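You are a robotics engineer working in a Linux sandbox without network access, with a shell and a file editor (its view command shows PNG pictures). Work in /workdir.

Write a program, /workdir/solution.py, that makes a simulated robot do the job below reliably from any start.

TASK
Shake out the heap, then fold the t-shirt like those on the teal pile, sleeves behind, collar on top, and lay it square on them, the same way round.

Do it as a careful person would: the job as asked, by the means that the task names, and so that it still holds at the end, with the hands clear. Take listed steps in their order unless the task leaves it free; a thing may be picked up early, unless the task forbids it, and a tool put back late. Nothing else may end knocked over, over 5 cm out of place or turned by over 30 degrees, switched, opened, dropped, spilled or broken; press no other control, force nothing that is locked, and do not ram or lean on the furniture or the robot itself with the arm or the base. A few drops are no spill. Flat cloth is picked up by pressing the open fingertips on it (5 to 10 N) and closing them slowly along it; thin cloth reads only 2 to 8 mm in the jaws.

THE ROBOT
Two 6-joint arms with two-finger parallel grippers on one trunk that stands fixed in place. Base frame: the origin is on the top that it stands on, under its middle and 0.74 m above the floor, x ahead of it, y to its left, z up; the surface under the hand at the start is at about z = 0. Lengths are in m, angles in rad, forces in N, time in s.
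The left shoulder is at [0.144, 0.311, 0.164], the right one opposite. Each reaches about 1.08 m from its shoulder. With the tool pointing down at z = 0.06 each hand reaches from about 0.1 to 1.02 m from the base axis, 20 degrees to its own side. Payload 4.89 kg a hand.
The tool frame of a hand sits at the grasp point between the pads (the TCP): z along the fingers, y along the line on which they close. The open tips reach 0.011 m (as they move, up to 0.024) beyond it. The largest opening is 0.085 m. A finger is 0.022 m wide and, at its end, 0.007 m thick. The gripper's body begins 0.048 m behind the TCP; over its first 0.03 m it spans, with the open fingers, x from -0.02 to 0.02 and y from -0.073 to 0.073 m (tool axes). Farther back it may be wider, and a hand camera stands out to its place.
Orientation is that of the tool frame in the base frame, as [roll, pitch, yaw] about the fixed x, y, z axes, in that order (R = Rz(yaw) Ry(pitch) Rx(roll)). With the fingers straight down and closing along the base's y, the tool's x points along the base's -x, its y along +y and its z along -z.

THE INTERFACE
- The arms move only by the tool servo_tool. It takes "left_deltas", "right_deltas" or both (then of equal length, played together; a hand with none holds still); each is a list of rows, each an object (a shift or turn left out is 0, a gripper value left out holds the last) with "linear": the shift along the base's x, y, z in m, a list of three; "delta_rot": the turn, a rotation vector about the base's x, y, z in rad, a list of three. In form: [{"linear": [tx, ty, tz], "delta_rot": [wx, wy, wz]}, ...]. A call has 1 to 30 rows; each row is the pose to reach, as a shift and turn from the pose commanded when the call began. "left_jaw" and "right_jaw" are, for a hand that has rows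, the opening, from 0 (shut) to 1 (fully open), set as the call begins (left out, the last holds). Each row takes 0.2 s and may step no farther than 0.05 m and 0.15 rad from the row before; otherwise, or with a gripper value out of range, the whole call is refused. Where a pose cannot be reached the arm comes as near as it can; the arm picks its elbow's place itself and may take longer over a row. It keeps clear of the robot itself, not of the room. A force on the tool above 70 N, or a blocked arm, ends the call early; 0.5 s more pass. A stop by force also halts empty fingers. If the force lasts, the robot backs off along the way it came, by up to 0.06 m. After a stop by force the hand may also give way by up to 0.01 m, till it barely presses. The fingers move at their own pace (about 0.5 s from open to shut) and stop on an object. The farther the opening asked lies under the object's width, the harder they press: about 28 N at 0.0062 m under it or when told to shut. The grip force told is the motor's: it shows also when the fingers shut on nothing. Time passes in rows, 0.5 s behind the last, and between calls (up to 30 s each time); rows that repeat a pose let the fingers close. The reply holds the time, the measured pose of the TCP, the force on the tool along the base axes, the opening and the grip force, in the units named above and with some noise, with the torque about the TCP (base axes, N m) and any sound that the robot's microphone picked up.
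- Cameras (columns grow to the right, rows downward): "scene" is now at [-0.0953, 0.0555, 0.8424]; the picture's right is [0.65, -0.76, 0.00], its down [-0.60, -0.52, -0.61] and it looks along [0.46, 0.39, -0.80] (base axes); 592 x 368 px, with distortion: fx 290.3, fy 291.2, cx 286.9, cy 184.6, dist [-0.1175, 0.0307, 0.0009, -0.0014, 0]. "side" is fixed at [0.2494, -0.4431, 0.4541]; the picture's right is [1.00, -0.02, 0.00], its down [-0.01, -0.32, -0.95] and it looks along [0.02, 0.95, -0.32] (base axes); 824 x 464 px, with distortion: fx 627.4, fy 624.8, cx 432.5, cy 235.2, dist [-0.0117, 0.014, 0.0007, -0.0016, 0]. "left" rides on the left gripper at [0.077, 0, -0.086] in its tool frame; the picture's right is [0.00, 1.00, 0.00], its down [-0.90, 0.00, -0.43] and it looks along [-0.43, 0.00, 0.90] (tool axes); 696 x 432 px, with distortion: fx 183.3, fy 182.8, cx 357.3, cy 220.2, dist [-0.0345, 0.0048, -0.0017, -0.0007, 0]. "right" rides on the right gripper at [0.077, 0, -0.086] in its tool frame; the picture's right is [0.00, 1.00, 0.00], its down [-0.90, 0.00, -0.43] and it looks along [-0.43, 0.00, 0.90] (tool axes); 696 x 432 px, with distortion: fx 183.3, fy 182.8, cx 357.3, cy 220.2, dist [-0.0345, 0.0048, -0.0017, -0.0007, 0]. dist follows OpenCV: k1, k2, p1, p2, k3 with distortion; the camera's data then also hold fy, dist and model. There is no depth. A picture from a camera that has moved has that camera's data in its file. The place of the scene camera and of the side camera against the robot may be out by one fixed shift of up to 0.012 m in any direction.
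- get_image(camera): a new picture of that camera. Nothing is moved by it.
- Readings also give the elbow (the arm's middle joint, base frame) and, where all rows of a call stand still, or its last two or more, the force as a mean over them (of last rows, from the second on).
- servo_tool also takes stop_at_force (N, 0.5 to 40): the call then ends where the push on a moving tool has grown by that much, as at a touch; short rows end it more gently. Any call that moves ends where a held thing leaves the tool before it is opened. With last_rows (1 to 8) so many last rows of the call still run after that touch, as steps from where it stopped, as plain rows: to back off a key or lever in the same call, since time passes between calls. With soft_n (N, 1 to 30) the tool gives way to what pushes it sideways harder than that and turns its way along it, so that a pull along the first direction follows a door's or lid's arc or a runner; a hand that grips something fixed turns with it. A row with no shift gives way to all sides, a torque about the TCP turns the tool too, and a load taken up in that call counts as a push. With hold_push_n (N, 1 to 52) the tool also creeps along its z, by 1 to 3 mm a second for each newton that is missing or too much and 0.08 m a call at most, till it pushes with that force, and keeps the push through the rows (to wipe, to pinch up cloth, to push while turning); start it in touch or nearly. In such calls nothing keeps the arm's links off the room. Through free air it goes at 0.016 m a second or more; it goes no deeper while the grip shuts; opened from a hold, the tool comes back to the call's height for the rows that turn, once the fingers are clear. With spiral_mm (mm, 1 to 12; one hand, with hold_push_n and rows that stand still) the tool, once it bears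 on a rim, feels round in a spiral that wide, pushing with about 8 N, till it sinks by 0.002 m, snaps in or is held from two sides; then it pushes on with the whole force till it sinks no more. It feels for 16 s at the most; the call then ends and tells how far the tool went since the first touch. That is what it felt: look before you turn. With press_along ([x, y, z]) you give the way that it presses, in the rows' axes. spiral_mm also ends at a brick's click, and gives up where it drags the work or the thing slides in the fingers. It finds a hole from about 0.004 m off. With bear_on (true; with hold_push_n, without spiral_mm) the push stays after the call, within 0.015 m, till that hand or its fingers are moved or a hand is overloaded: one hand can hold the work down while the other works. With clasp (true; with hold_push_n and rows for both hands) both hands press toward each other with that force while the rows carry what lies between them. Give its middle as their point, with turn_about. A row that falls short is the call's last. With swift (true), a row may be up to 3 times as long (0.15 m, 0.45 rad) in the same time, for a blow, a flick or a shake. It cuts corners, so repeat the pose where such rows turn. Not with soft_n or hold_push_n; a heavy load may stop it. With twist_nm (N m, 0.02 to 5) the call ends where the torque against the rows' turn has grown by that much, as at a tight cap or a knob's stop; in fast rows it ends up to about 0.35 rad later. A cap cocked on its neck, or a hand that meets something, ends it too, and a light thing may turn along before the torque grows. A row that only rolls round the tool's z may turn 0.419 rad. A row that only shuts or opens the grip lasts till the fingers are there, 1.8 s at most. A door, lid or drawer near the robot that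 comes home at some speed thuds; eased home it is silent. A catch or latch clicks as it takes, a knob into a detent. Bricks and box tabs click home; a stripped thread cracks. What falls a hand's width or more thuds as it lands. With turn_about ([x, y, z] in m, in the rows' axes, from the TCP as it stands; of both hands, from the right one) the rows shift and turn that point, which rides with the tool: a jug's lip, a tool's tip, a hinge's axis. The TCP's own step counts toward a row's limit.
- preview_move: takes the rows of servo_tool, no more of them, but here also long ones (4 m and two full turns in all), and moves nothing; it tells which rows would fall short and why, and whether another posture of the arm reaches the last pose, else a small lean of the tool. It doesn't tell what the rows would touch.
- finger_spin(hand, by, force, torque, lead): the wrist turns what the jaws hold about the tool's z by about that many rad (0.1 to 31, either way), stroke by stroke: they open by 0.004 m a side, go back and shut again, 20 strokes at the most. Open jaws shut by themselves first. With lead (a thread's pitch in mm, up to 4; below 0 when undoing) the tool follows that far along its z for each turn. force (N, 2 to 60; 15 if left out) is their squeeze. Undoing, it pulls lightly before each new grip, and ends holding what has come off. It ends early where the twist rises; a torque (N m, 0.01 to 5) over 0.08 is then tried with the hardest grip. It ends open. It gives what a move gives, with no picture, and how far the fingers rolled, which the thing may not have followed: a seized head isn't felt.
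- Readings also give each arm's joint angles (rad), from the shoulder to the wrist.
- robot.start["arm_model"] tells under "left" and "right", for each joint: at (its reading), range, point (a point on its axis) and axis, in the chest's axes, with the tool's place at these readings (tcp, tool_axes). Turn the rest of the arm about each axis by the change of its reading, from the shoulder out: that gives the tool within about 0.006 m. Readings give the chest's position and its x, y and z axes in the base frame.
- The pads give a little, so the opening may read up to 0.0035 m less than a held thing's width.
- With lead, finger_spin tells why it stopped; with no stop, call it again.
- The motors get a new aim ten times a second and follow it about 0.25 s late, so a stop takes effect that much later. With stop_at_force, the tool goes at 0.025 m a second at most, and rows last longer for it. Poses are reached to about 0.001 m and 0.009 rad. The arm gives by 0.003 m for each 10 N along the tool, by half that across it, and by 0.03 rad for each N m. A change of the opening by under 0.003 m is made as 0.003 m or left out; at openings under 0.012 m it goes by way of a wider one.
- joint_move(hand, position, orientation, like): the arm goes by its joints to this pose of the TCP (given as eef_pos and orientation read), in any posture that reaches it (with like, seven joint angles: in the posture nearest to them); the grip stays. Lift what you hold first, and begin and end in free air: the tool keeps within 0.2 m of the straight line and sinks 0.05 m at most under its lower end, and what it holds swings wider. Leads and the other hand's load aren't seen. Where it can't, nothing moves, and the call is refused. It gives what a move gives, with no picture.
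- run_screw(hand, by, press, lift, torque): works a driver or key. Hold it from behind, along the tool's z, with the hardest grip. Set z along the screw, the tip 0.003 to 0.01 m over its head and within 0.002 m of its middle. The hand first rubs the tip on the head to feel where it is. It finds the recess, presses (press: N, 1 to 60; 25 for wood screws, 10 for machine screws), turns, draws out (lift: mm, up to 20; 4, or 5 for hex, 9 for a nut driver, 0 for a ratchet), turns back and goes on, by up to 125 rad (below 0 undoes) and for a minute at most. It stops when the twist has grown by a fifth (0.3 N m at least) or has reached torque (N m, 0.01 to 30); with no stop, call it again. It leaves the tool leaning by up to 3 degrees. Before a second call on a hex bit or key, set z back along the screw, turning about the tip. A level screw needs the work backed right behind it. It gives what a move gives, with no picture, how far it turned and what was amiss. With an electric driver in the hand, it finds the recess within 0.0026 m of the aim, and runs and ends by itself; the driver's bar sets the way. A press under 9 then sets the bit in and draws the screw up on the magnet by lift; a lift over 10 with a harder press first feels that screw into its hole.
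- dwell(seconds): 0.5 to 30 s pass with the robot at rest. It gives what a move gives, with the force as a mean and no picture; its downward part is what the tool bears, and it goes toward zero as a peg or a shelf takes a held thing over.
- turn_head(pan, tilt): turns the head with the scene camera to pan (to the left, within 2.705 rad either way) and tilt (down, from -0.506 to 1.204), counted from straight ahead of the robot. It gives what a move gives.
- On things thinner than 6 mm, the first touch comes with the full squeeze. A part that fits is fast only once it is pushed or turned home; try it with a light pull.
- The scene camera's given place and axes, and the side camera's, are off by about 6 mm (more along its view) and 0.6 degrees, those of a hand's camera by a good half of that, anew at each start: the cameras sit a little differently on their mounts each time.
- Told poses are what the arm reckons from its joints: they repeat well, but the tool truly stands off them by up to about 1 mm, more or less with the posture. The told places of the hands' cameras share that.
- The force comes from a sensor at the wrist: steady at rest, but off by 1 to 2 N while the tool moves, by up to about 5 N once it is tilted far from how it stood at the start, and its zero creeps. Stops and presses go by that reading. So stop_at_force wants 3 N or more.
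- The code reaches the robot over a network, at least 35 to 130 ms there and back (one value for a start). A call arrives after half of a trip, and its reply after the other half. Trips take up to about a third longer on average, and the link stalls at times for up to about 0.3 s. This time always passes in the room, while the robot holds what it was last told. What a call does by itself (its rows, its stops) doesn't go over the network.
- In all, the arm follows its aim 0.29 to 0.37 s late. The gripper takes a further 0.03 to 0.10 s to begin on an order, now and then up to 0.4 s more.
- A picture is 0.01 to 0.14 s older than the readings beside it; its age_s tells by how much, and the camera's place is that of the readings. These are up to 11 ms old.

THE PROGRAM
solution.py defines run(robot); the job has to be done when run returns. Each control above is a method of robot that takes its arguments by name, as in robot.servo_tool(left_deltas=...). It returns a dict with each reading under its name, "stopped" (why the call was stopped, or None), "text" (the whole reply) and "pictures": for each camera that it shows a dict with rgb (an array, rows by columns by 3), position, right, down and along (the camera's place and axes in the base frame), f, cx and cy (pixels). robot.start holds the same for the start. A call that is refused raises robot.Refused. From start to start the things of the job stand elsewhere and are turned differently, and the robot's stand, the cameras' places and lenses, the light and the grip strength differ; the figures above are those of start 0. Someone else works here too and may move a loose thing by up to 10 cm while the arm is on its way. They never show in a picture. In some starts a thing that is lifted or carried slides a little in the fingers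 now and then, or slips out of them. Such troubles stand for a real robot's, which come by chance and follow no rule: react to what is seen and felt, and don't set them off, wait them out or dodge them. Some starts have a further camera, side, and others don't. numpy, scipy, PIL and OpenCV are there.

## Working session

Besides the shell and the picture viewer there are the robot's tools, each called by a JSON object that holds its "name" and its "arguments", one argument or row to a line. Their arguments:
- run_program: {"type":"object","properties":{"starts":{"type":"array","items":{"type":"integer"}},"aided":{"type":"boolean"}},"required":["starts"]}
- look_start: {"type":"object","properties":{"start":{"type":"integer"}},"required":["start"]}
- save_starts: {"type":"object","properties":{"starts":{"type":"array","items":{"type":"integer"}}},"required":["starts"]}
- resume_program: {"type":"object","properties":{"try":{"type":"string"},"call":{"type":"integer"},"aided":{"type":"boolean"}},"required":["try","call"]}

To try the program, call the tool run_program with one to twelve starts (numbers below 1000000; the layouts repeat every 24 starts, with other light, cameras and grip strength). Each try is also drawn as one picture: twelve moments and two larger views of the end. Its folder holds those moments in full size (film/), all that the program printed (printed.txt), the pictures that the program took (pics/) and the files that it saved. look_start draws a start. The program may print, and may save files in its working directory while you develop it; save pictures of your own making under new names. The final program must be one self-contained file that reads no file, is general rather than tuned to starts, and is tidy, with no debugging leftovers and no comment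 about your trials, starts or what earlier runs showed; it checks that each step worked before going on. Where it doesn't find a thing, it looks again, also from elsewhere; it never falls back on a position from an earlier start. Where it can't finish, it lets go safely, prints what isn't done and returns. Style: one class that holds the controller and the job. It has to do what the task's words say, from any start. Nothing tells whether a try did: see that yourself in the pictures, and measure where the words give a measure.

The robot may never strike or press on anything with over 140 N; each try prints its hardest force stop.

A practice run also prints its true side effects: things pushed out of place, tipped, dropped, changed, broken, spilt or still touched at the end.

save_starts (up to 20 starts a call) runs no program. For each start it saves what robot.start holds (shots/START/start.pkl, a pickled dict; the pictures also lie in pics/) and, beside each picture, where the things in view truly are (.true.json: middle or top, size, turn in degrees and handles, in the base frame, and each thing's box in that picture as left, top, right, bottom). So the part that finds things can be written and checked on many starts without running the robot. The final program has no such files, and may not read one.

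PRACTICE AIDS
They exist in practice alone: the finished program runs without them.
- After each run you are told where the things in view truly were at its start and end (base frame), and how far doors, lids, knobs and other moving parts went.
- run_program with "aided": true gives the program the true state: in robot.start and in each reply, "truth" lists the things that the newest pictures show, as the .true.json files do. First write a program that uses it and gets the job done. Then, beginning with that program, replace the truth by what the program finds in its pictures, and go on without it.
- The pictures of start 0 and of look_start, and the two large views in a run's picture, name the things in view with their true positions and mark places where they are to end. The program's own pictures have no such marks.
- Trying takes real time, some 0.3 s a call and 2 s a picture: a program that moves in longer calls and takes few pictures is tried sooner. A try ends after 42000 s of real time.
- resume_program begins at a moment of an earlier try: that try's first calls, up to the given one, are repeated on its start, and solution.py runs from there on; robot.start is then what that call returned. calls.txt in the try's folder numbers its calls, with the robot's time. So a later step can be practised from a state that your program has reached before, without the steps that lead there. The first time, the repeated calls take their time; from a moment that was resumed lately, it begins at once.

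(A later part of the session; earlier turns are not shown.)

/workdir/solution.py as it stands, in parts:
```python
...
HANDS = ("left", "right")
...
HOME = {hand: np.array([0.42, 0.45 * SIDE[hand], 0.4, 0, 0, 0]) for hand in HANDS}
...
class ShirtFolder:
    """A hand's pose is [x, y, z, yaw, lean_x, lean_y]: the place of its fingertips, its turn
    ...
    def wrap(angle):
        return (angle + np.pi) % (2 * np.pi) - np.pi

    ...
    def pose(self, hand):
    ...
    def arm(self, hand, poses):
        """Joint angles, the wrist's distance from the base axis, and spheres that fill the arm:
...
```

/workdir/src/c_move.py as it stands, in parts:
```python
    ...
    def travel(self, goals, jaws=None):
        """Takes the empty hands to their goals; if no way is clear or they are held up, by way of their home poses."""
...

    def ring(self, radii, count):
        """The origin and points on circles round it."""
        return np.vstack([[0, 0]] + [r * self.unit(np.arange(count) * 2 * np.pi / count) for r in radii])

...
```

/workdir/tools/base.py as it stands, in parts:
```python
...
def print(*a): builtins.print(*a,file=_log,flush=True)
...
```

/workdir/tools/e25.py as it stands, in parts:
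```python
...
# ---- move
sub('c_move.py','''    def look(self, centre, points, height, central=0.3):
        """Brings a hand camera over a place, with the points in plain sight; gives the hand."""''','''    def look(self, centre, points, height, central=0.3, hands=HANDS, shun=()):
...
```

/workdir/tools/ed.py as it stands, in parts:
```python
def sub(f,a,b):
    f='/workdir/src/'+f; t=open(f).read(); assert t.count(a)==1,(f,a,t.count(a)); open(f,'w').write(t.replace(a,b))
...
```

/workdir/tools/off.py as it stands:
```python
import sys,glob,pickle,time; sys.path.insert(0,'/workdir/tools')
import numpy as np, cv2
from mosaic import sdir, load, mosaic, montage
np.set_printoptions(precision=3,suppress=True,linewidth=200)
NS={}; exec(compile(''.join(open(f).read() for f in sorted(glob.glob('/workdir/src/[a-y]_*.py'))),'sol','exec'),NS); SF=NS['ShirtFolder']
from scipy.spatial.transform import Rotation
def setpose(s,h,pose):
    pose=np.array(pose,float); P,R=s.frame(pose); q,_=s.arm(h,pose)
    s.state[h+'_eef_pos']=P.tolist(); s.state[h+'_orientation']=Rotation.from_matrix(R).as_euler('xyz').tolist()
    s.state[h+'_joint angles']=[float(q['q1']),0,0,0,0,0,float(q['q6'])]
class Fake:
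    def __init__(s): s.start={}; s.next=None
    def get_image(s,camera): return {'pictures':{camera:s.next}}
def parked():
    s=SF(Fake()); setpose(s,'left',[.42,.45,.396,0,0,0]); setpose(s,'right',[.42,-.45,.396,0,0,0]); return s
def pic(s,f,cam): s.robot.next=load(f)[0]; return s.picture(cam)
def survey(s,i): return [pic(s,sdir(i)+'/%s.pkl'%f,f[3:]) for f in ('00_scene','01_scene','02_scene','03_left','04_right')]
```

```bash
cd /workdir && cat src/b_see.py
```

```text
    # ---------------------------------------------------------------- pictures

    @staticmethod
    def project(picture, points):
        """Pixel of each point, and whether it lies in the picture."""
        d = points - picture["position"]
        depth = d @ picture["along"]
        x, y = (d @ picture[k] / np.maximum(depth, 1e-3) for k in ("right", "down"))
        k1, k2, p1, p2, k3 = picture.get("dist", np.zeros(5))
        r2 = x * x + y * y
        radial = 1 + r2 * (k1 + r2 * (k2 + r2 * k3))
        u = picture["f"] * (x * radial + 2 * p1 * x * y + p2 * (r2 + 2 * x * x)) + picture["cx"]
        v = picture.get("fy", picture["f"]) * (y * radial + p1 * (r2 + 2 * y * y) + 2 * p2 * x * y) + picture["cy"]
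        rows, columns = picture["rgb"].shape[:2]
        inside = (depth > 0.01) & (r2 < 6) & (u > 1) & (u < columns - 2) & (v > 1) & (v < rows - 2)
        return np.where(inside, u, -1), np.where(inside, v, -1), inside

    @staticmethod
    def remount(picture, error):
        """The picture with its camera shifted and turned a little, in the camera's own axes."""
        axes = np.array([picture[key] for key in ("right", "down", "along")])
        right, down, along = Rotation.from_rotvec(error[3:]).as_matrix() @ axes
        return dict(picture, position=picture["position"] + error[:3] @ axes, right=right, down=down, along=along)

    def hidden(self, eye, points, spheres, radii):
        """Whether a sphere stands between the eye (..., 3) and each of the points (n, 3)."""
        rays = points - eye[..., None, :]
        rays /= np.linalg.norm(rays, axis=-1, keepdims=True)
        centres = spheres - eye[..., None, :]
        tangent = np.sqrt(np.maximum((centres ** 2).sum(-1) - radii ** 2, 1e-6))
        return (rays @ np.swapaxes(centres, -1, -2) > tangent[..., None, :]).any(-1)

    def screens(self, hand, poses, own_camera):
        """Spheres and radii of an arm as far as it can block a view."""
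        spheres, radii = self.arm(hand, poses)[1], self.RADII + 0.012
        radii[2:6] += 0.008
        tcp, rot = self.frame(poses)
        fingers = [tcp + z * rot[..., 2] + y * rot[..., 1] for z in (-0.02, -0.005, 0.008) for y in (-0.048, 0.048)]
        base = [tcp * 0 + [0.06, 0.42 * SIDE[hand], z] for z in (0.02, 0.1, 0.17)]
        keep = np.r_[:23] if own_camera else np.r_[:28]
        if own_camera:
            radii[19:23] = 0.04, 0.04, 0.028, 0.028
        return (np.concatenate([spheres[..., keep, :], np.stack(fingers + base, -2)], -2),
                np.r_[radii[keep], [0.016] * 6, [0.08] * 3])

    def picture(self, camera):
        picture = dict(self.robot.get_image(camera=camera)["pictures"][camera])
        for key in ("position", "right", "down", "along"):
            picture[key] = np.asarray(picture[key], float)
        parts = [self.screens(hand, self.pose(hand), hand == camera) for hand in HANDS]
        pole = np.linspace([0.03, 0, 0.03], [-0.09, 0, 0.45], 9)
        picture["screens"] = (np.concatenate([parts[0][0], parts[1][0], pole]),
                              np.r_[parts[0][1], parts[1][1], [0.05] * 9])
        return self.remount(picture, self.mounts.get(camera, np.zeros(6)))

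    def plan_view(self, picture, centre, reach, z=0.004, cell=CELL):
        """The picture redrawn on a level grid: its points, their colours, and which are in sight."""
        steps = np.arange(-reach, reach, cell)
        grid = np.stack(np.meshgrid(centre[0] + steps, centre[1] + steps, indexing="ij"), -1)
        points = np.concatenate([grid, np.full(grid.shape[:2] + (1,), z)], -1)
        u, v, inside = self.project(picture, points)
        colours = cv2.remap(picture["rgb"].astype("f4"), u.astype("f4"), v.astype("f4"), cv2.INTER_LINEAR)
        coarse = points[::3, ::3]
        blocked = self.hidden(picture["position"], coarse.reshape(-1, 3), *picture["screens"])
        blocked = np.kron(blocked.reshape(coarse.shape[:2]), np.ones((3, 3), bool))[:len(steps), :len(steps)]
        return grid, colours, inside & ~blocked

    @staticmethod
    def balanced(colours, seen):
        """Colours divided by that of the bare table, which is the commonest pale one."""
        sample = colours[seen]
        pale = sample[(np.ptp(sample, axis=1) < 0.3 * sample.max(1)) & (sample[:, 0] > 0.6 * sample[:, 0].mean())]
        return colours / np.maximum(np.median(pale, 0), 1) if len(pale) else colours / 128

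    def teal(self, colours, seen):
        red, green, blue = np.moveaxis(cv2.GaussianBlur(self.balanced(colours, seen), (0, 0), 0.7), -1, 0)
        sure = seen & (green - red > 0.16 * (green + red) + 0.02) & (blue < 1.17 * green)
        if not sure.any():
            return sure
        fringe = seen & ndimage.binary_dilation(sure, iterations=2)
        return sure | (fringe & (green - red > 0.5 * np.median((green - red)[sure])))

    def find_table(self, pictures):
        """The table's four sides as (outward normal, offset, whether a wall stands on it)."""
        places, slopes, tints = [], [], []
        for picture in pictures:
            grid, colours, seen = self.plan_view(picture, (0.3, 0), 1.2, 0, 0.005)
            logs = cv2.GaussianBlur(np.log(self.balanced(colours, seen) + 0.06), (0, 0), 1.0)
            near_cloth = ndimage.binary_dilation(self.teal(colours, seen), iterations=9)
            seen = ndimage.binary_erosion(seen, iterations=5) & ~near_cloth
            slope = np.stack(np.gradient(logs, axis=(0, 1)), -1)
            places.append(grid[seen])
            slopes.append((slope / (np.linalg.norm(slope, axis=(-1, -2), keepdims=True) + 0.01))[seen])
            tints.append((logs[..., 0] - logs[..., 2])[seen])
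        places, slopes, tints = (np.concatenate(x) for x in (places, slopes, tints))

        def edges(heading, keep):
            """Strength of long straight edges square to a heading, by offset in 5 mm steps."""
            bins = np.round(places[keep] @ self.unit(heading) / 0.005).astype(int) + 400
            across = slopes[keep] @ self.unit(heading)
            mean = np.array([np.bincount(bins, across[:, k], 800) for k in range(3)])
            mean /= np.bincount(bins, minlength=800) + 40
            return np.linalg.norm(mean - ndimage.median_filter(mean, (1, 15)), axis=0)

        def squareness(heading):
            return sum((edges(heading + k * np.pi / 2, np.s_[::3]) ** 2).sum() for k in (0, 1))

        def abreast(k):
            return np.all([places @ normals[k - j] < max(offsets[k - j], 0.2) for j in (1, 3)], 0)

        heading = max(np.radians(np.arange(0, 90, 1.5)), key=squareness)
        heading = max(heading + np.radians(np.arange(-1, 1.1, 0.25)), key=squareness)
        normals = [self.unit(heading + k * np.pi / 2) for k in range(4)]
        offsets = np.full(4, 0.5)
        for k in list(range(4)) * 2:
            strength = edges(heading + k * np.pi / 2, abreast(k))[410:]
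            peaks = (strength > max(0.2, 0.45 * strength.max())) & (strength == ndimage.maximum_filter(strength, 5))
            offsets[k] = 0.05 + 0.005 * peaks.argmax() if peaks.any() else 1.0
        sides = []
        for k in range(4):
            beyond = abreast(k) & (abs(places @ normals[k] - offsets[k] - 0.14) < 0.11)
            open_side = beyond.sum() > 200 and np.mean(tints[beyond] > 0.2) > 0.35
            sides.append((normals[k], offsets[k], not open_side))
        return sides

    def on_table(self, points):
        """How far points lie inside the table's edges."""
        return np.min([offset - points[..., :2] @ normal for normal, offset, _ in self.table], 0)

    def blobs(self, grid, mask, least):
        """The patches of a mask that cover at least that area, largest first."""
        labels, count = ndimage.label(mask)
        areas = np.bincount(labels.ravel())[1:] * (grid[1, 0, 0] - grid[0, 0, 0]) ** 2
        return [labels == k + 1 for k in np.argsort(-areas) if areas[k] >= least]

    @staticmethod
    def hull(mask):
        corners = cv2.convexHull(cv2.findNonZero(mask.astype("u1")))
        return cv2.fillConvexPoly(np.zeros(mask.shape, "u1"), corners, 1) > 0

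    def box_round(self, points):
        """The least box round points."""
        heading = np.radians(cv2.minAreaRect((points * 1000).astype("f4"))[2])
        local = points @ self.axes(heading).T
        low, high = local.min(0), local.max(0)
        return {"centre": (low + high) / 2 @ self.axes(heading), "heading": heading, "size": high - low + CELL}

    def fit_box(self, points, heading, span=(0.12, 0.75)):
        """A box round points, lined up with their sides over a span of their length."""
        for _ in range(3):
            along, across = (points @ self.axes(heading).T).T
            middle, stations = (along.min() + along.max()) / 2, along.min() + np.ptp(along) * np.linspace(*span, 12)
            edges = np.array([np.percentile(across[abs(along - s) < 0.006], (0, 100)) for s in stations])
            slope, offset = np.polyfit(stations - middle, edges.mean(1), 1)
            centre, heading = np.array([middle, offset]) @ self.axes(heading), heading + slope
        return {"centre": centre, "heading": heading, "size": np.array([np.ptp(along), np.ptp(edges, axis=1).mean()])}

    def find_things(self, pictures):
        """Rough places of the pile, which is square and shows its print, and of the heap."""
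        votes, looks = 0, 0
        for picture in pictures:
            grid, colours, seen = self.plan_view(picture, (0.3, 0), 1.1, 0.03, 0.005)
            votes, looks = votes + self.teal(colours, seen), looks + seen
        cloth = ndimage.binary_closing((votes > 0.45 * looks) & (self.on_table(grid) > -0.02))
        found = []
        for blob in self.blobs(grid, cloth, 0.003):
            filled = ndimage.binary_fill_holes(blob)
            box = self.box_round(grid[filled])
            likeness = filled.sum() * 0.005 ** 2 / box["size"].prod() + 2 * (1 - blob.sum() / filled.sum())
            found.append((likeness - 4 * abs(box["size"] - 0.21).max(), box["centre"]))
        found.sort(key=lambda item: -item[0])
        return [centre for _, centre in found]

    def measure_pile(self, picture, centre, top):
        """The pile as a box that heads toward its collar, which lies away from the print."""
        grid, colours, seen = self.plan_view(picture, centre, 0.26, top - 0.005)
        cloth = ndimage.binary_opening(self.teal(colours, seen), iterations=2)
        blobs = self.blobs(grid, cloth, 0.015)
        if not blobs:
            return None
        blob = min(blobs, key=lambda b: np.linalg.norm(grid[b].mean(0) - centre))
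        whole = self.hull(blob)
        box = self.box_round(grid[whole])
        printed = ndimage.binary_erosion(whole, iterations=8) & seen & ~cloth
        if printed.sum() < 100 or box["size"].max() > 0.3 or (ndimage.binary_dilation(whole) & ~seen).sum() > 400:
            return None
        away = self.angle(box["centre"] - grid[printed].mean(0))
        heading = away + self.wrap(4 * (box["heading"] - away)) / 4
        return dict(self.fit_box(grid[whole], heading), top=top, picture=picture)

    def find_print(self, picture, z):
        """The spots of the pile's print, where a picture shows them on a level, and how well, up to 1."""
        def patch(source, spot, reach, level):
            _, colours, seen = self.plan_view(source, spot, reach, level, 0.001)
            return cv2.GaussianBlur(colours[..., 0], (0, 0), 2), seen
        spots = self.pile["centre"] + PRINT_SPOTS @ self.axes(self.pile["heading"])
        found, scores = [], []
        for spot in spots:
            wide, seen = patch(picture, spot, 0.0575, z)
            fit = cv2.matchTemplate(wide, patch(self.pile["picture"], spot, 0.0275, self.pile["top"])[0], cv2.TM_CCOEFF_NORMED)
            fit = cv2.resize(fit, None, fx=5, fy=5, interpolation=cv2.INTER_CUBIC)
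            shift = np.unravel_index(fit.argmax(), fit.shape) - (np.array(fit.shape) - 1) / 2
            found.append(spot + 0.0002 * shift)
            scores.append(fit.max() * (seen.mean() > 0.9))
        return spots, np.array(found), np.array(scores)

    def shows_print(self, picture, z, within):
        """Whether a picture shows most of the pile's print on a level, that near to where it was."""
        spots, found, scores = self.find_print(picture, z)
        return np.sum((scores > 0.65) & (np.linalg.norm(found - spots, axis=1) < within)) >= 3

    def fit_mounts(self, views):
        """How the hand cameras truly sit, and the height of the pile, from views (hand, picture) of its print."""
        top, sightings = self.pile["top"], []
        for hand, picture in views:
            spots, found, scores = self.find_print(picture, top)
            pixels = np.array(self.project(picture, np.c_[found, [top] * len(found)])[:2])
            sightings.append((HANDS.index(hand), picture, pixels, scores > 0.85))
        spread = np.r_[[0.0035, 0.0035, 0.005, 0.006, 0.006, 0.006] * 2, [0.03] * (1 + spots.size)]

        def misfit(x):
            x = x * spread
            points = np.c_[spots + x[13:].reshape(-1, 2), [top + x[12]] * len(spots)]
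            errors = [(self.project(self.remount(picture, x[6 * k:6 * k + 6]), points)[:2] - pixels)[:, good].ravel()
                      for k, picture, pixels, good in sightings]
            return np.concatenate([*errors, 0.4 * x / spread])
        fit = optimize.least_squares(misfit, np.zeros(len(spread)), loss="soft_l1", f_scale=0.8)
        if abs(fit.x[:12]).max() > 4 or fit.fun.std() > 1:
            return None
        x = fit.x * spread
        return {"left": x[:6], "right": x[6:12]}, top + x[12]

    @staticmethod
    def shape(grid, mask):
        """The points of a mask, and how deep each lies within it."""
        return {"points": grid[mask], "depth": ndimage.distance_transform_edt(mask)[mask] * CELL - CELL / 2}

    def outline(self, pictures, centre, z):
        """The shirt on the table, later pictures filling in what earlier ones hide:
        its shape, how much print shows, and where it runs out of sight."""
        cloth = seen = np.False_
        for picture in pictures:
            grid, colours, clear = self.plan_view(picture, centre, 0.42, z)
            clear &= self.on_table(grid) > -0.05
            teal, eye = self.teal(colours, clear), picture["position"]
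            for level in np.linspace(0, self.pile["top"], 4):
                teal &= self.to_box(eye[:2] + (grid - eye[:2]) * (eye[2] - level) / (eye[2] - z), self.pile) > 0.008
            cloth, seen = cloth | (teal & ~seen), seen | clear
        blobs = self.blobs(grid, ndimage.binary_opening(cloth), 0.01)
        if not blobs:
            return None
        bridged = cv2.morphologyEx(blobs[0].astype("u1"), cv2.MORPH_CLOSE, cv2.getStructuringElement(cv2.MORPH_ELLIPSE, (13, 13)))
        whole = ndimage.binary_fill_holes(bridged)
        printed = whole & seen & ~cloth
        seen[[0, -1]], seen[:, [0, -1]] = False, False
        return dict(self.shape(grid, whole), print=printed.sum() * CELL ** 2, cut=grid[ndimage.binary_dilation(whole) & ~seen])

    def outermost(self, shape, heading, inset=INSET):
        """The point farthest toward a heading that lies that far within the outline."""
        inner = shape["points"][shape["depth"] >= inset - CELL / 4]
        reach = inner @ self.unit(heading)
        return inner[reach > reach.max() - 0.0015].mean(0)

    def find_cuffs(self, shape):
        """The two right-angled corners that lie farthest apart, each as its pinch and outward heading."""
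        points, rim = shape["points"][shape["depth"] < 0.03], shape["points"][shape["depth"] < CELL]
        distance = np.linalg.norm(rim[:, None] - points, axis=-1)
        small, large = ((distance < r).sum(1) * CELL ** 2 / (np.pi * r * r) for r in (0.013, 0.026))
        blunt = np.maximum(large - 0.31, 0) + np.maximum(large - small + 0.02, 0)
        score = np.linalg.norm(rim[:, None] - rim, axis=-1) - 0.12 * (blunt[:, None] + blunt)
        cuffs = []
        for k in np.unravel_index(score.argmax(), score.shape):
            heading = self.angle(rim[k] - points[distance[k] < 0.026].mean(0))
            cuffs.append((rim[k] - 0.024 * self.unit(heading), heading))
        return cuffs

    def find_hem(self, shape, expected):
        """The end of an outline that is most like the lower body: its heading, and how like, up to 1."""
        def likeness(heading):
            local = shape["points"] @ self.axes(heading).T
            band = local[local[:, 0] > np.percentile(local[:, 0], 99) - 0.14, 1]
            inside = abs(band - np.median(band)) < WIDTH / 2
            return inside.sum() / (0.143 * WIDTH / CELL ** 2 + (~inside).sum())
        headings = np.arange(-np.pi, np.pi, 0.04)
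        scores = np.array([likeness(heading) for heading in headings])
        peaks = scores == ndimage.maximum_filter1d(scores, 15, mode="wrap")
        best = np.where(peaks, scores + 0.1 * np.cos(headings - expected), -1).argmax()
        return headings[best], scores[best]

    def centre_line(self, shape, heading):
        """The flat shirt's middle, heading and length, from its side edges and the points of its collar."""
        for _ in range(2):
            local = shape["points"] @ self.axes(heading).T
            stations = np.percentile(local[:, 0], 99) - np.arange(0.05, 0.17, 0.02)
            edges = np.array([np.percentile(local[abs(local[:, 0] - s) < 0.005, 1], (0, 100)) for s in stations])
            lower = np.array([stations.mean(), np.median(edges.mean(1))]) @ self.axes(heading)
            heading += np.polyfit(stations, edges.mean(1), 1)[0]
        local = (shape["points"] - lower) @ self.axes(heading).T
        tips = [local[np.where(abs(local[:, 1] - sign * 0.05) < 0.04, 0.2 * sign * local[:, 1] - local[:, 0], -1).argmax()]
                for sign in (1, -1)]
        neck = lower + np.mean(tips, 0) @ self.axes(heading)
        length = np.percentile(local[:, 0], 99.5) - np.mean(tips, 0)[0]
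        heading = self.angle(lower - neck)
        return neck + length / 2 * self.unit(heading), heading, length

    def flatness(self, shape, neck, heading):
        """The area that an outline lacks of the flat shirt's trunk or has beyond the shirt, and its shorter sleeve's reach."""
        local = (shape["points"] - neck) @ self.axes(heading).T
        cells = np.clip(np.round(local / CELL).astype(int) + 200, 0, 499)
        found, pattern = np.zeros((2, 500, 500), "u1")
        found[cells[:, 0], cells[:, 1]] = 1
        for sign in (1, -1):
            cv2.fillPoly(pattern, [np.round(PATTERN * [1, sign] / CELL + 200).astype("i4")[:, ::-1]], 1)
        steps = (np.arange(500) - 200) * CELL
        trunk = pattern & (abs(steps) < WIDTH / 2) & (steps[:, None] < 0.4)
        lacking = ndimage.binary_erosion(trunk, iterations=8) & ~ndimage.binary_dilation(found)
        beyond = found & ~ndimage.binary_dilation(pattern, iterations=10)
        return (lacking.sum() + beyond.sum()) * CELL ** 2, min(local[:, 1].max(), -local[:, 1].min())

    def find_end(self, shape, box):
        """Two pinches side by side at the end of the folded shirt that a box round it heads for."""
        axes = self.axes(box["heading"])
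        local = (shape["points"] - box["centre"]) @ axes.T
        sides = np.array([1, -1]) * np.clip(box["size"][1] / 2 - 0.025, 0.052, 0.065)
        along = np.mean([local[abs(local[:, 1] - side) < 0.004, 0].max() for side in sides]) - INSET
        return box["centre"] + np.c_[[along] * 2, sides] @ axes

    def find_corners(self, shape, heading, splay=np.pi / 4):
        """The two outer corners at an end of an outline, each as its pinch and outward heading."""
        return [(self.outermost(shape, heading + a), heading + a) for a in (splay, -splay)]

    def drift(self, before, after, sign):
        """How much more than DRAG the shirt has slid toward a side between two pictures, as a line over its length."""
        middle, axes = self.shirt[0], self.axes(self.shirt[1]) * [[1], [sign]]
        depths, clear = [], True
        for picture in (before, after):
            grid, colours, seen = self.plan_view(picture, middle, 0.32)
            cloth = self.teal(colours, seen)
            depths.append(ndimage.distance_transform_edt(cloth) - ndimage.distance_transform_edt(~cloth) - cloth + 0.5)
            clear &= ndimage.binary_erosion(seen, iterations=10)
        local = (grid - middle) @ axes.T
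        rim = clear & (abs(depths[0]) < 1) & (abs(local + [0, 0.05]) < [0.25, 0.13]).all(-1) & (self.to_box(grid, self.pile) > 0.04)

        def misfit(x):
            shift = np.c_[[x[2]] * rim.sum(), DRAG / CELL + x[1] + x[0] * local[rim][:, 0] / 0.2] @ axes
            return np.r_[ndimage.map_coordinates(depths[1], (np.argwhere(rim) + shift).T, order=1), [1.5, 1, 1] * x]
        return optimize.least_squares(misfit, np.zeros(3), loss="soft_l1").x[:2] * CELL / [0.2, 1]

    def fold_edge(self, shape, middle, heading, stations):
        """How far the left edge of a shape lies from a centre line, at stations along that line."""
        local = (shape["points"] - middle) @ self.axes(heading).T
        along = np.linspace(local[:, 0].min() + 0.08, local[:, 0].max() - 0.06, 12)
        edge = [local[abs(local[:, 0] - s) < 0.005, 1].max() for s in along]
        return np.polyval(tuple(stats.siegelslopes(edge, along)), stations)
```

```bash
cd /workdir && cat /tmp/exp.py; cat tools/zoom.py; ls runs | tail -8; ls runs/027*/ | head -30
```

```text
def run(robot):
    s = ShirtFolder(robot); hand = 'right'
    model = robot.start['arm_model'][hand]
    def fk(J):
        p, R = np.array(model['tcp']), np.array(model['tool_axes']).T
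        for q, at, point, axis in list(zip(J, model['at'], model['point'], model['axis']))[::-1]:
            T = Rotation.from_rotvec((q - at) * np.array(axis)).as_matrix()
            p, R = point + T @ (p - point), T @ R
        return p + robot.start['chest position'], Rotation.from_matrix(R).as_euler('xyz')
    q = s.arm(hand, HOME[hand])[0]; goal = np.array([q['q1'], q['q2'], 0, q['q3'], q['q2'] + q['q3'], q['q5'], q['q6']])
    print(goal, fk(goal))
    for k in range(8):
        now = np.array(s.state[hand + '_joint angles'])
        if abs(now - goal).max() < 0.1: break
        for share in (1, 0.5, 0.25, 0.12):
            J = now + share * (goal - now); p, o = fk(J)
            try:
                r = s.call('joint_move', hand=hand, position=p.tolist(), orientation=o.tolist(), like=J.tolist())
                print(share, r['t'], r[hand + '_joint angles'], r[hand + '_eef_pos'], r[hand + '_elbow'], r['stopped']); break
            except robot.Refused as e: print(share, J.round(2), p.round(2), 'refused', e)
        else: break
"""zoom.py run starts name... : crops of raw pictures round the pile, with the pile's axis and a vertical over it"""
from off import *
import os
s=parked(); ims=[];lab=[]
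for n in sys.argv[2].split(','):
    d='/workdir/runs/%s_start%s'%(sys.argv[1],n)
    for name in sys.argv[3:]:
        fs=sorted(glob.glob(d+'/[0-9][0-9]_'+name+'*.pkl'))
        if not fs: ims.append(np.zeros((400,400,3),'u1')); lab.append(n); continue
        p=load(fs[-1])[0]; P=p['pile']
        for k in ('position','right','down','along'): p[k]=np.array(p[k])
        c=np.r_[P['centre'],float(os.environ.get('Z',0.15))]; z=c-p['position']; D=np.linalg.norm(z); z/=D; x=np.cross(z,[0,0,1]); x/=np.linalg.norm(x); y=np.cross(z,x)
        R=float(os.environ.get('R',0.22)); W=int(os.environ.get('W',450)); A=float(os.environ.get('A',1)); t=np.linspace(-R,R,W); ty=np.linspace(-R*A,R*A,int(W*A))
        u,v,_=s.project(p,c+t[None,:,None]*x+ty[:,None,None]*y); im=cv2.remap(p['rgb'],u.astype('f4'),v.astype('f4'),cv2.INTER_CUBIC)
        ims.append(np.clip(im[...,::-1]*1.4,0,255).astype('u1')); lab.append(n+' '+name)
cv2.imwrite('/workdir/view/a.png',montage(ims,int(os.environ.get('C',len(sys.argv)-3)),W,lab))
027_start1045
027_start1046
027_start1047
027_start1048
027_start1049
027_start1050
027_start1054
032_start1054
runs/027_start1033/:
00_survey_scene.pkl
01_survey_scene.pkl
02_survey_scene.pkl
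03_survey_look.pkl
04_survey_look.pkl
05_survey_look.pkl
06_survey_look.pkl
07_survey_look.pkl
08_survey_look.pkl
09_survey_look.pkl
10_survey_look.pkl
11_spread_out_look.pkl
12_shake_out_scene.pkl
13_spread_out_look.pkl
14_turn_over_scene.pkl
15_spread_out_look.pkl
16_fold_side_scene.pkl
17_fold_side_scene.pkl
18_fold_side_look.pkl
19_fold_side_scene.pkl
20_fold_side_scene.pkl
21_halve_look.pkl
22_halve_look.pkl
23_halve_scene.pkl
24_stack_look.pkl
25_stack_look.pkl
26_stack_scene.pkl
27_stack_hangsi.pkl
28_stack_hangsc.pkl
```

```bash
cd /workdir && cat > /tmp/e1.py <<'EOF'
from ed import *
sub('c_move.py', '''    def ring(self, radii, count):''', '''    def tool_at(self, hand, joints):
        """The TCP's position and orientation at joint angles."""
        model = self.robot.start["arm_model"][hand]
        tcp, rot = np.array(model["tcp"]), Rotation.from_matrix(np.transpose(model["tool_axes"]))
        for k in reversed(range(len(joints))):
            turn = Rotation.from_rotvec((joints[k] - model["at"][k]) * np.array(model["axis"][k]))
            tcp, rot = model["point"][k] + turn.apply(tcp - model["point"][k]), turn * rot
        return {"position": (tcp + self.state["chest position"]).tolist(), "orientation": rot.as_euler("xyz").tolist()}

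    def face_forward(self, hand):
        """Turns an arm round, standing upright, if it reaches backward over its shoulder."""
        now = self.state[hand + "_joint angles"][0]
        if abs(self.wrap(now - self.arm(hand, self.pose(hand))[0]["q1"])) > 0.5:
            for base, shoulder, elbow in [(share * now, -0.2, 0.45) for share in (1, 0.5, 0)] + [(0, -0.3, 1.5)]:
                joints = [base, shoulder, 0.0, elbow, shoulder + elbow, np.pi / 2, 0.0]
                if self.call("joint_move", hand=hand, like=joints, **self.tool_at(hand, joints))["stopped"]:
                    raise RuntimeError(f"the {hand} arm could not be turned round")

    def ring(self, radii, count):''')
EOF
cat tools/ed.py; tools/py /tmp/e1.py; cat > /tmp/exp2.py <<'EOF'
def run(robot):
    s = ShirtFolder(robot)
    print(robot.start['arm_model']['right']['range'])
    old = s.call
    def call(name, **k):
        r = old(name, **k); print(name, r['t'], r['right_joint angles'], r['right_eef_pos'], r['right_elbow'], r['stopped']); return r
    s.call = call
    try:
        for h in HANDS: s.face_forward(h)
        s.travel(HOME)
    except Exception as e: print('EXC', e)
EOF
cat src/[a-y]_*.py /tmp/exp2.py > solution.py; Z=0.06 R=0.19 A=0.6 W=620 C=2 tools/py tools/zoom.py 027 1033,1037,1050 stack_downsi check_endsi
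```

```text
def sub(f,a,b):
    f='/workdir/src/'+f; t=open(f).read(); assert t.count(a)==1,(f,a,t.count(a)); open(f,'w').write(t.replace(a,b))
def cut(f,start,end,new):
    f='/workdir/src/'+f; t=open(f).read(); i=t.index(start); j=t.index(end,i) if end else len(t); open(f,'w').write(t[:i]+new+t[j:])
```

{"name": "run_program", "arguments": {
  "starts": [1054]
}}

```text
start 1054: the program ran to its end; ended at 13 s after 5 calls; force stops 0; side effects: snow tee is still touched; picture: runs/033_start1054/film.png
truly, at the start (base frame, m): snowflake t-shirt middle [0.154, -0.235, 0.032], its own corners (two of the hem, then the upper outer ends) [[0.23, -0.213, 0.001], [0.161, -0.237, 0.001], [0.084, -0.149, 0.001], [0.224, -0.298, 0.001]], the middle of its top edge [0.067, -0.231, 0.005], 20% lying open; folded teal t-shirt middle [0.388, 0.197, 0.031], turned 73.0 degrees; folded teal t-shirt middle [0.382, 0.199, 0.01], turned 71.0 degrees
truly, at the end (base frame, m): snowflake t-shirt middle [0.155, -0.236, 0.031], its own corners (two of the hem, then the upper outer ends) [[0.23, -0.213, 0.001], [0.161, -0.237, 0.001], [0.084, -0.149, 0.001], [0.225, -0.298, 0.001]], the middle of its top edge [0.067, -0.231, 0.005], 20% lying open
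[[-2.96706, 2.96706], [-1.65806, 1.95477], [0.0, 0.0], [0.03491, 2.86234], [-1.15192, 4.76475], [-2.96706, 2.96706], [-3.05433, 3.05433]]
joint_move 4.1 [2.906, -0.197, 0.0, 0.449, 0.248, 1.573, 0.009] [-0.0816, -0.5231, 0.7183] [0.1392, -0.446, 0.5809] None
joint_move 6.7 [1.442, -0.202, 0.0, 0.454, 0.25, 1.567, -0.009] [-0.0594, -0.2919, 0.7178] [0.042, -0.5041, 0.5798] None
joint_move 9.2 [-0.003, -0.201, 0.0, 0.454, 0.251, 1.571, 0.0] [0.173, -0.2864, 0.7177] [-0.0251, -0.413, 0.58] None
joint_move 11.3 [0.0, -0.298, 0.0, 1.499, 1.197, 1.573, 0.002] [0.3992, -0.286, 0.47] [-0.0651, -0.4132, 0.5701] None
servo_tool 13.3 [-0.464, -0.342, 0.0, 1.651, 1.307, 1.571, -0.463] [0.4203, -0.4506, 0.4236] [-0.0639, -0.3498, 0.5642] None
```

View /workdir/view/a.png

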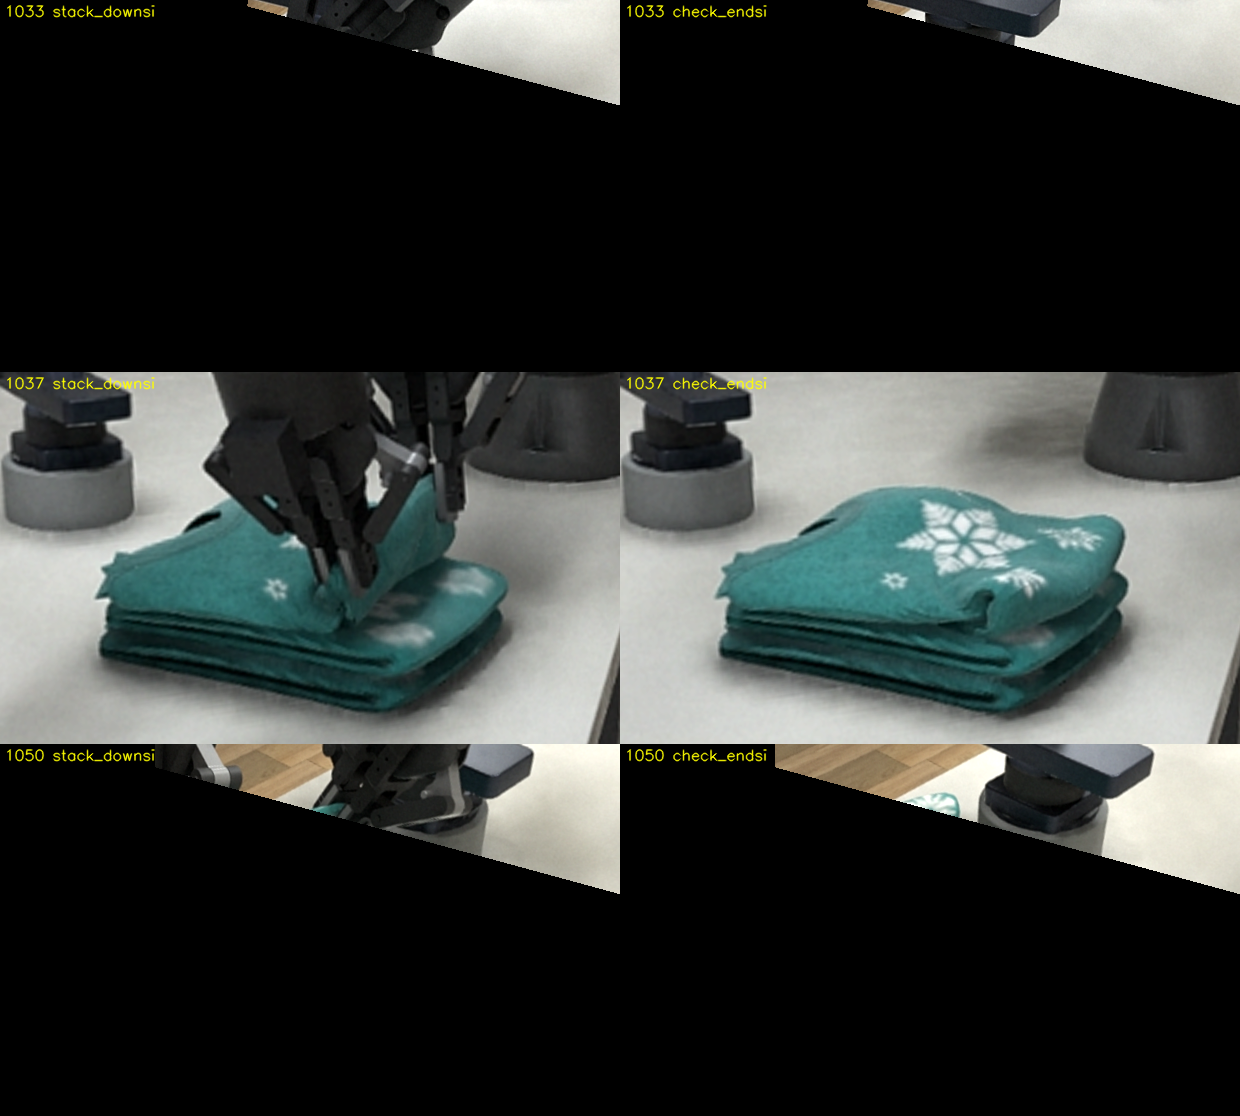

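```bash
cd /workdir && cat src/*.py > solution.py; Z=0.05 R=0.19 A=0.75 W=380 C=4 tools/py tools/zoom.py 027 1033,1034,1037,1038,1042,1045,1046,1048,1049,1050 check_endsc check_endsi; cp view/a.png view/b.png; W=380 C=4 tools/py tools/fin.py 027
```

```text
1033 top -5 bot 5 L 3 R 2 cam h 0.38 off 0.00
1034 top -10 bot 13 L -2 R 7 cam h 0.38 off 0.06
1037 top 8 bot -1 L 7 R 8 cam h 0.38 off 0.00
1038 top -1 bot 11 L 10 R 6 cam h 0.38 off 0.00
1042 top 2 bot 8 L 15 R -2 cam h 0.38 off 0.00
1045 top -6 bot 10 L 7 R 5 cam h 0.38 off 0.00
1046 top -6 bot 6 L -3 R 6 cam h 0.38 off 0.00
1048 top 7 bot 4 L 10 R 1 cam h 0.38 off 0.00
1049 top 2 bot 1 L 13 R 0 cam h 0.38 off 0.00
1050 top -6 bot 2 L 3 R 11 cam h 0.39 off 0.00
```

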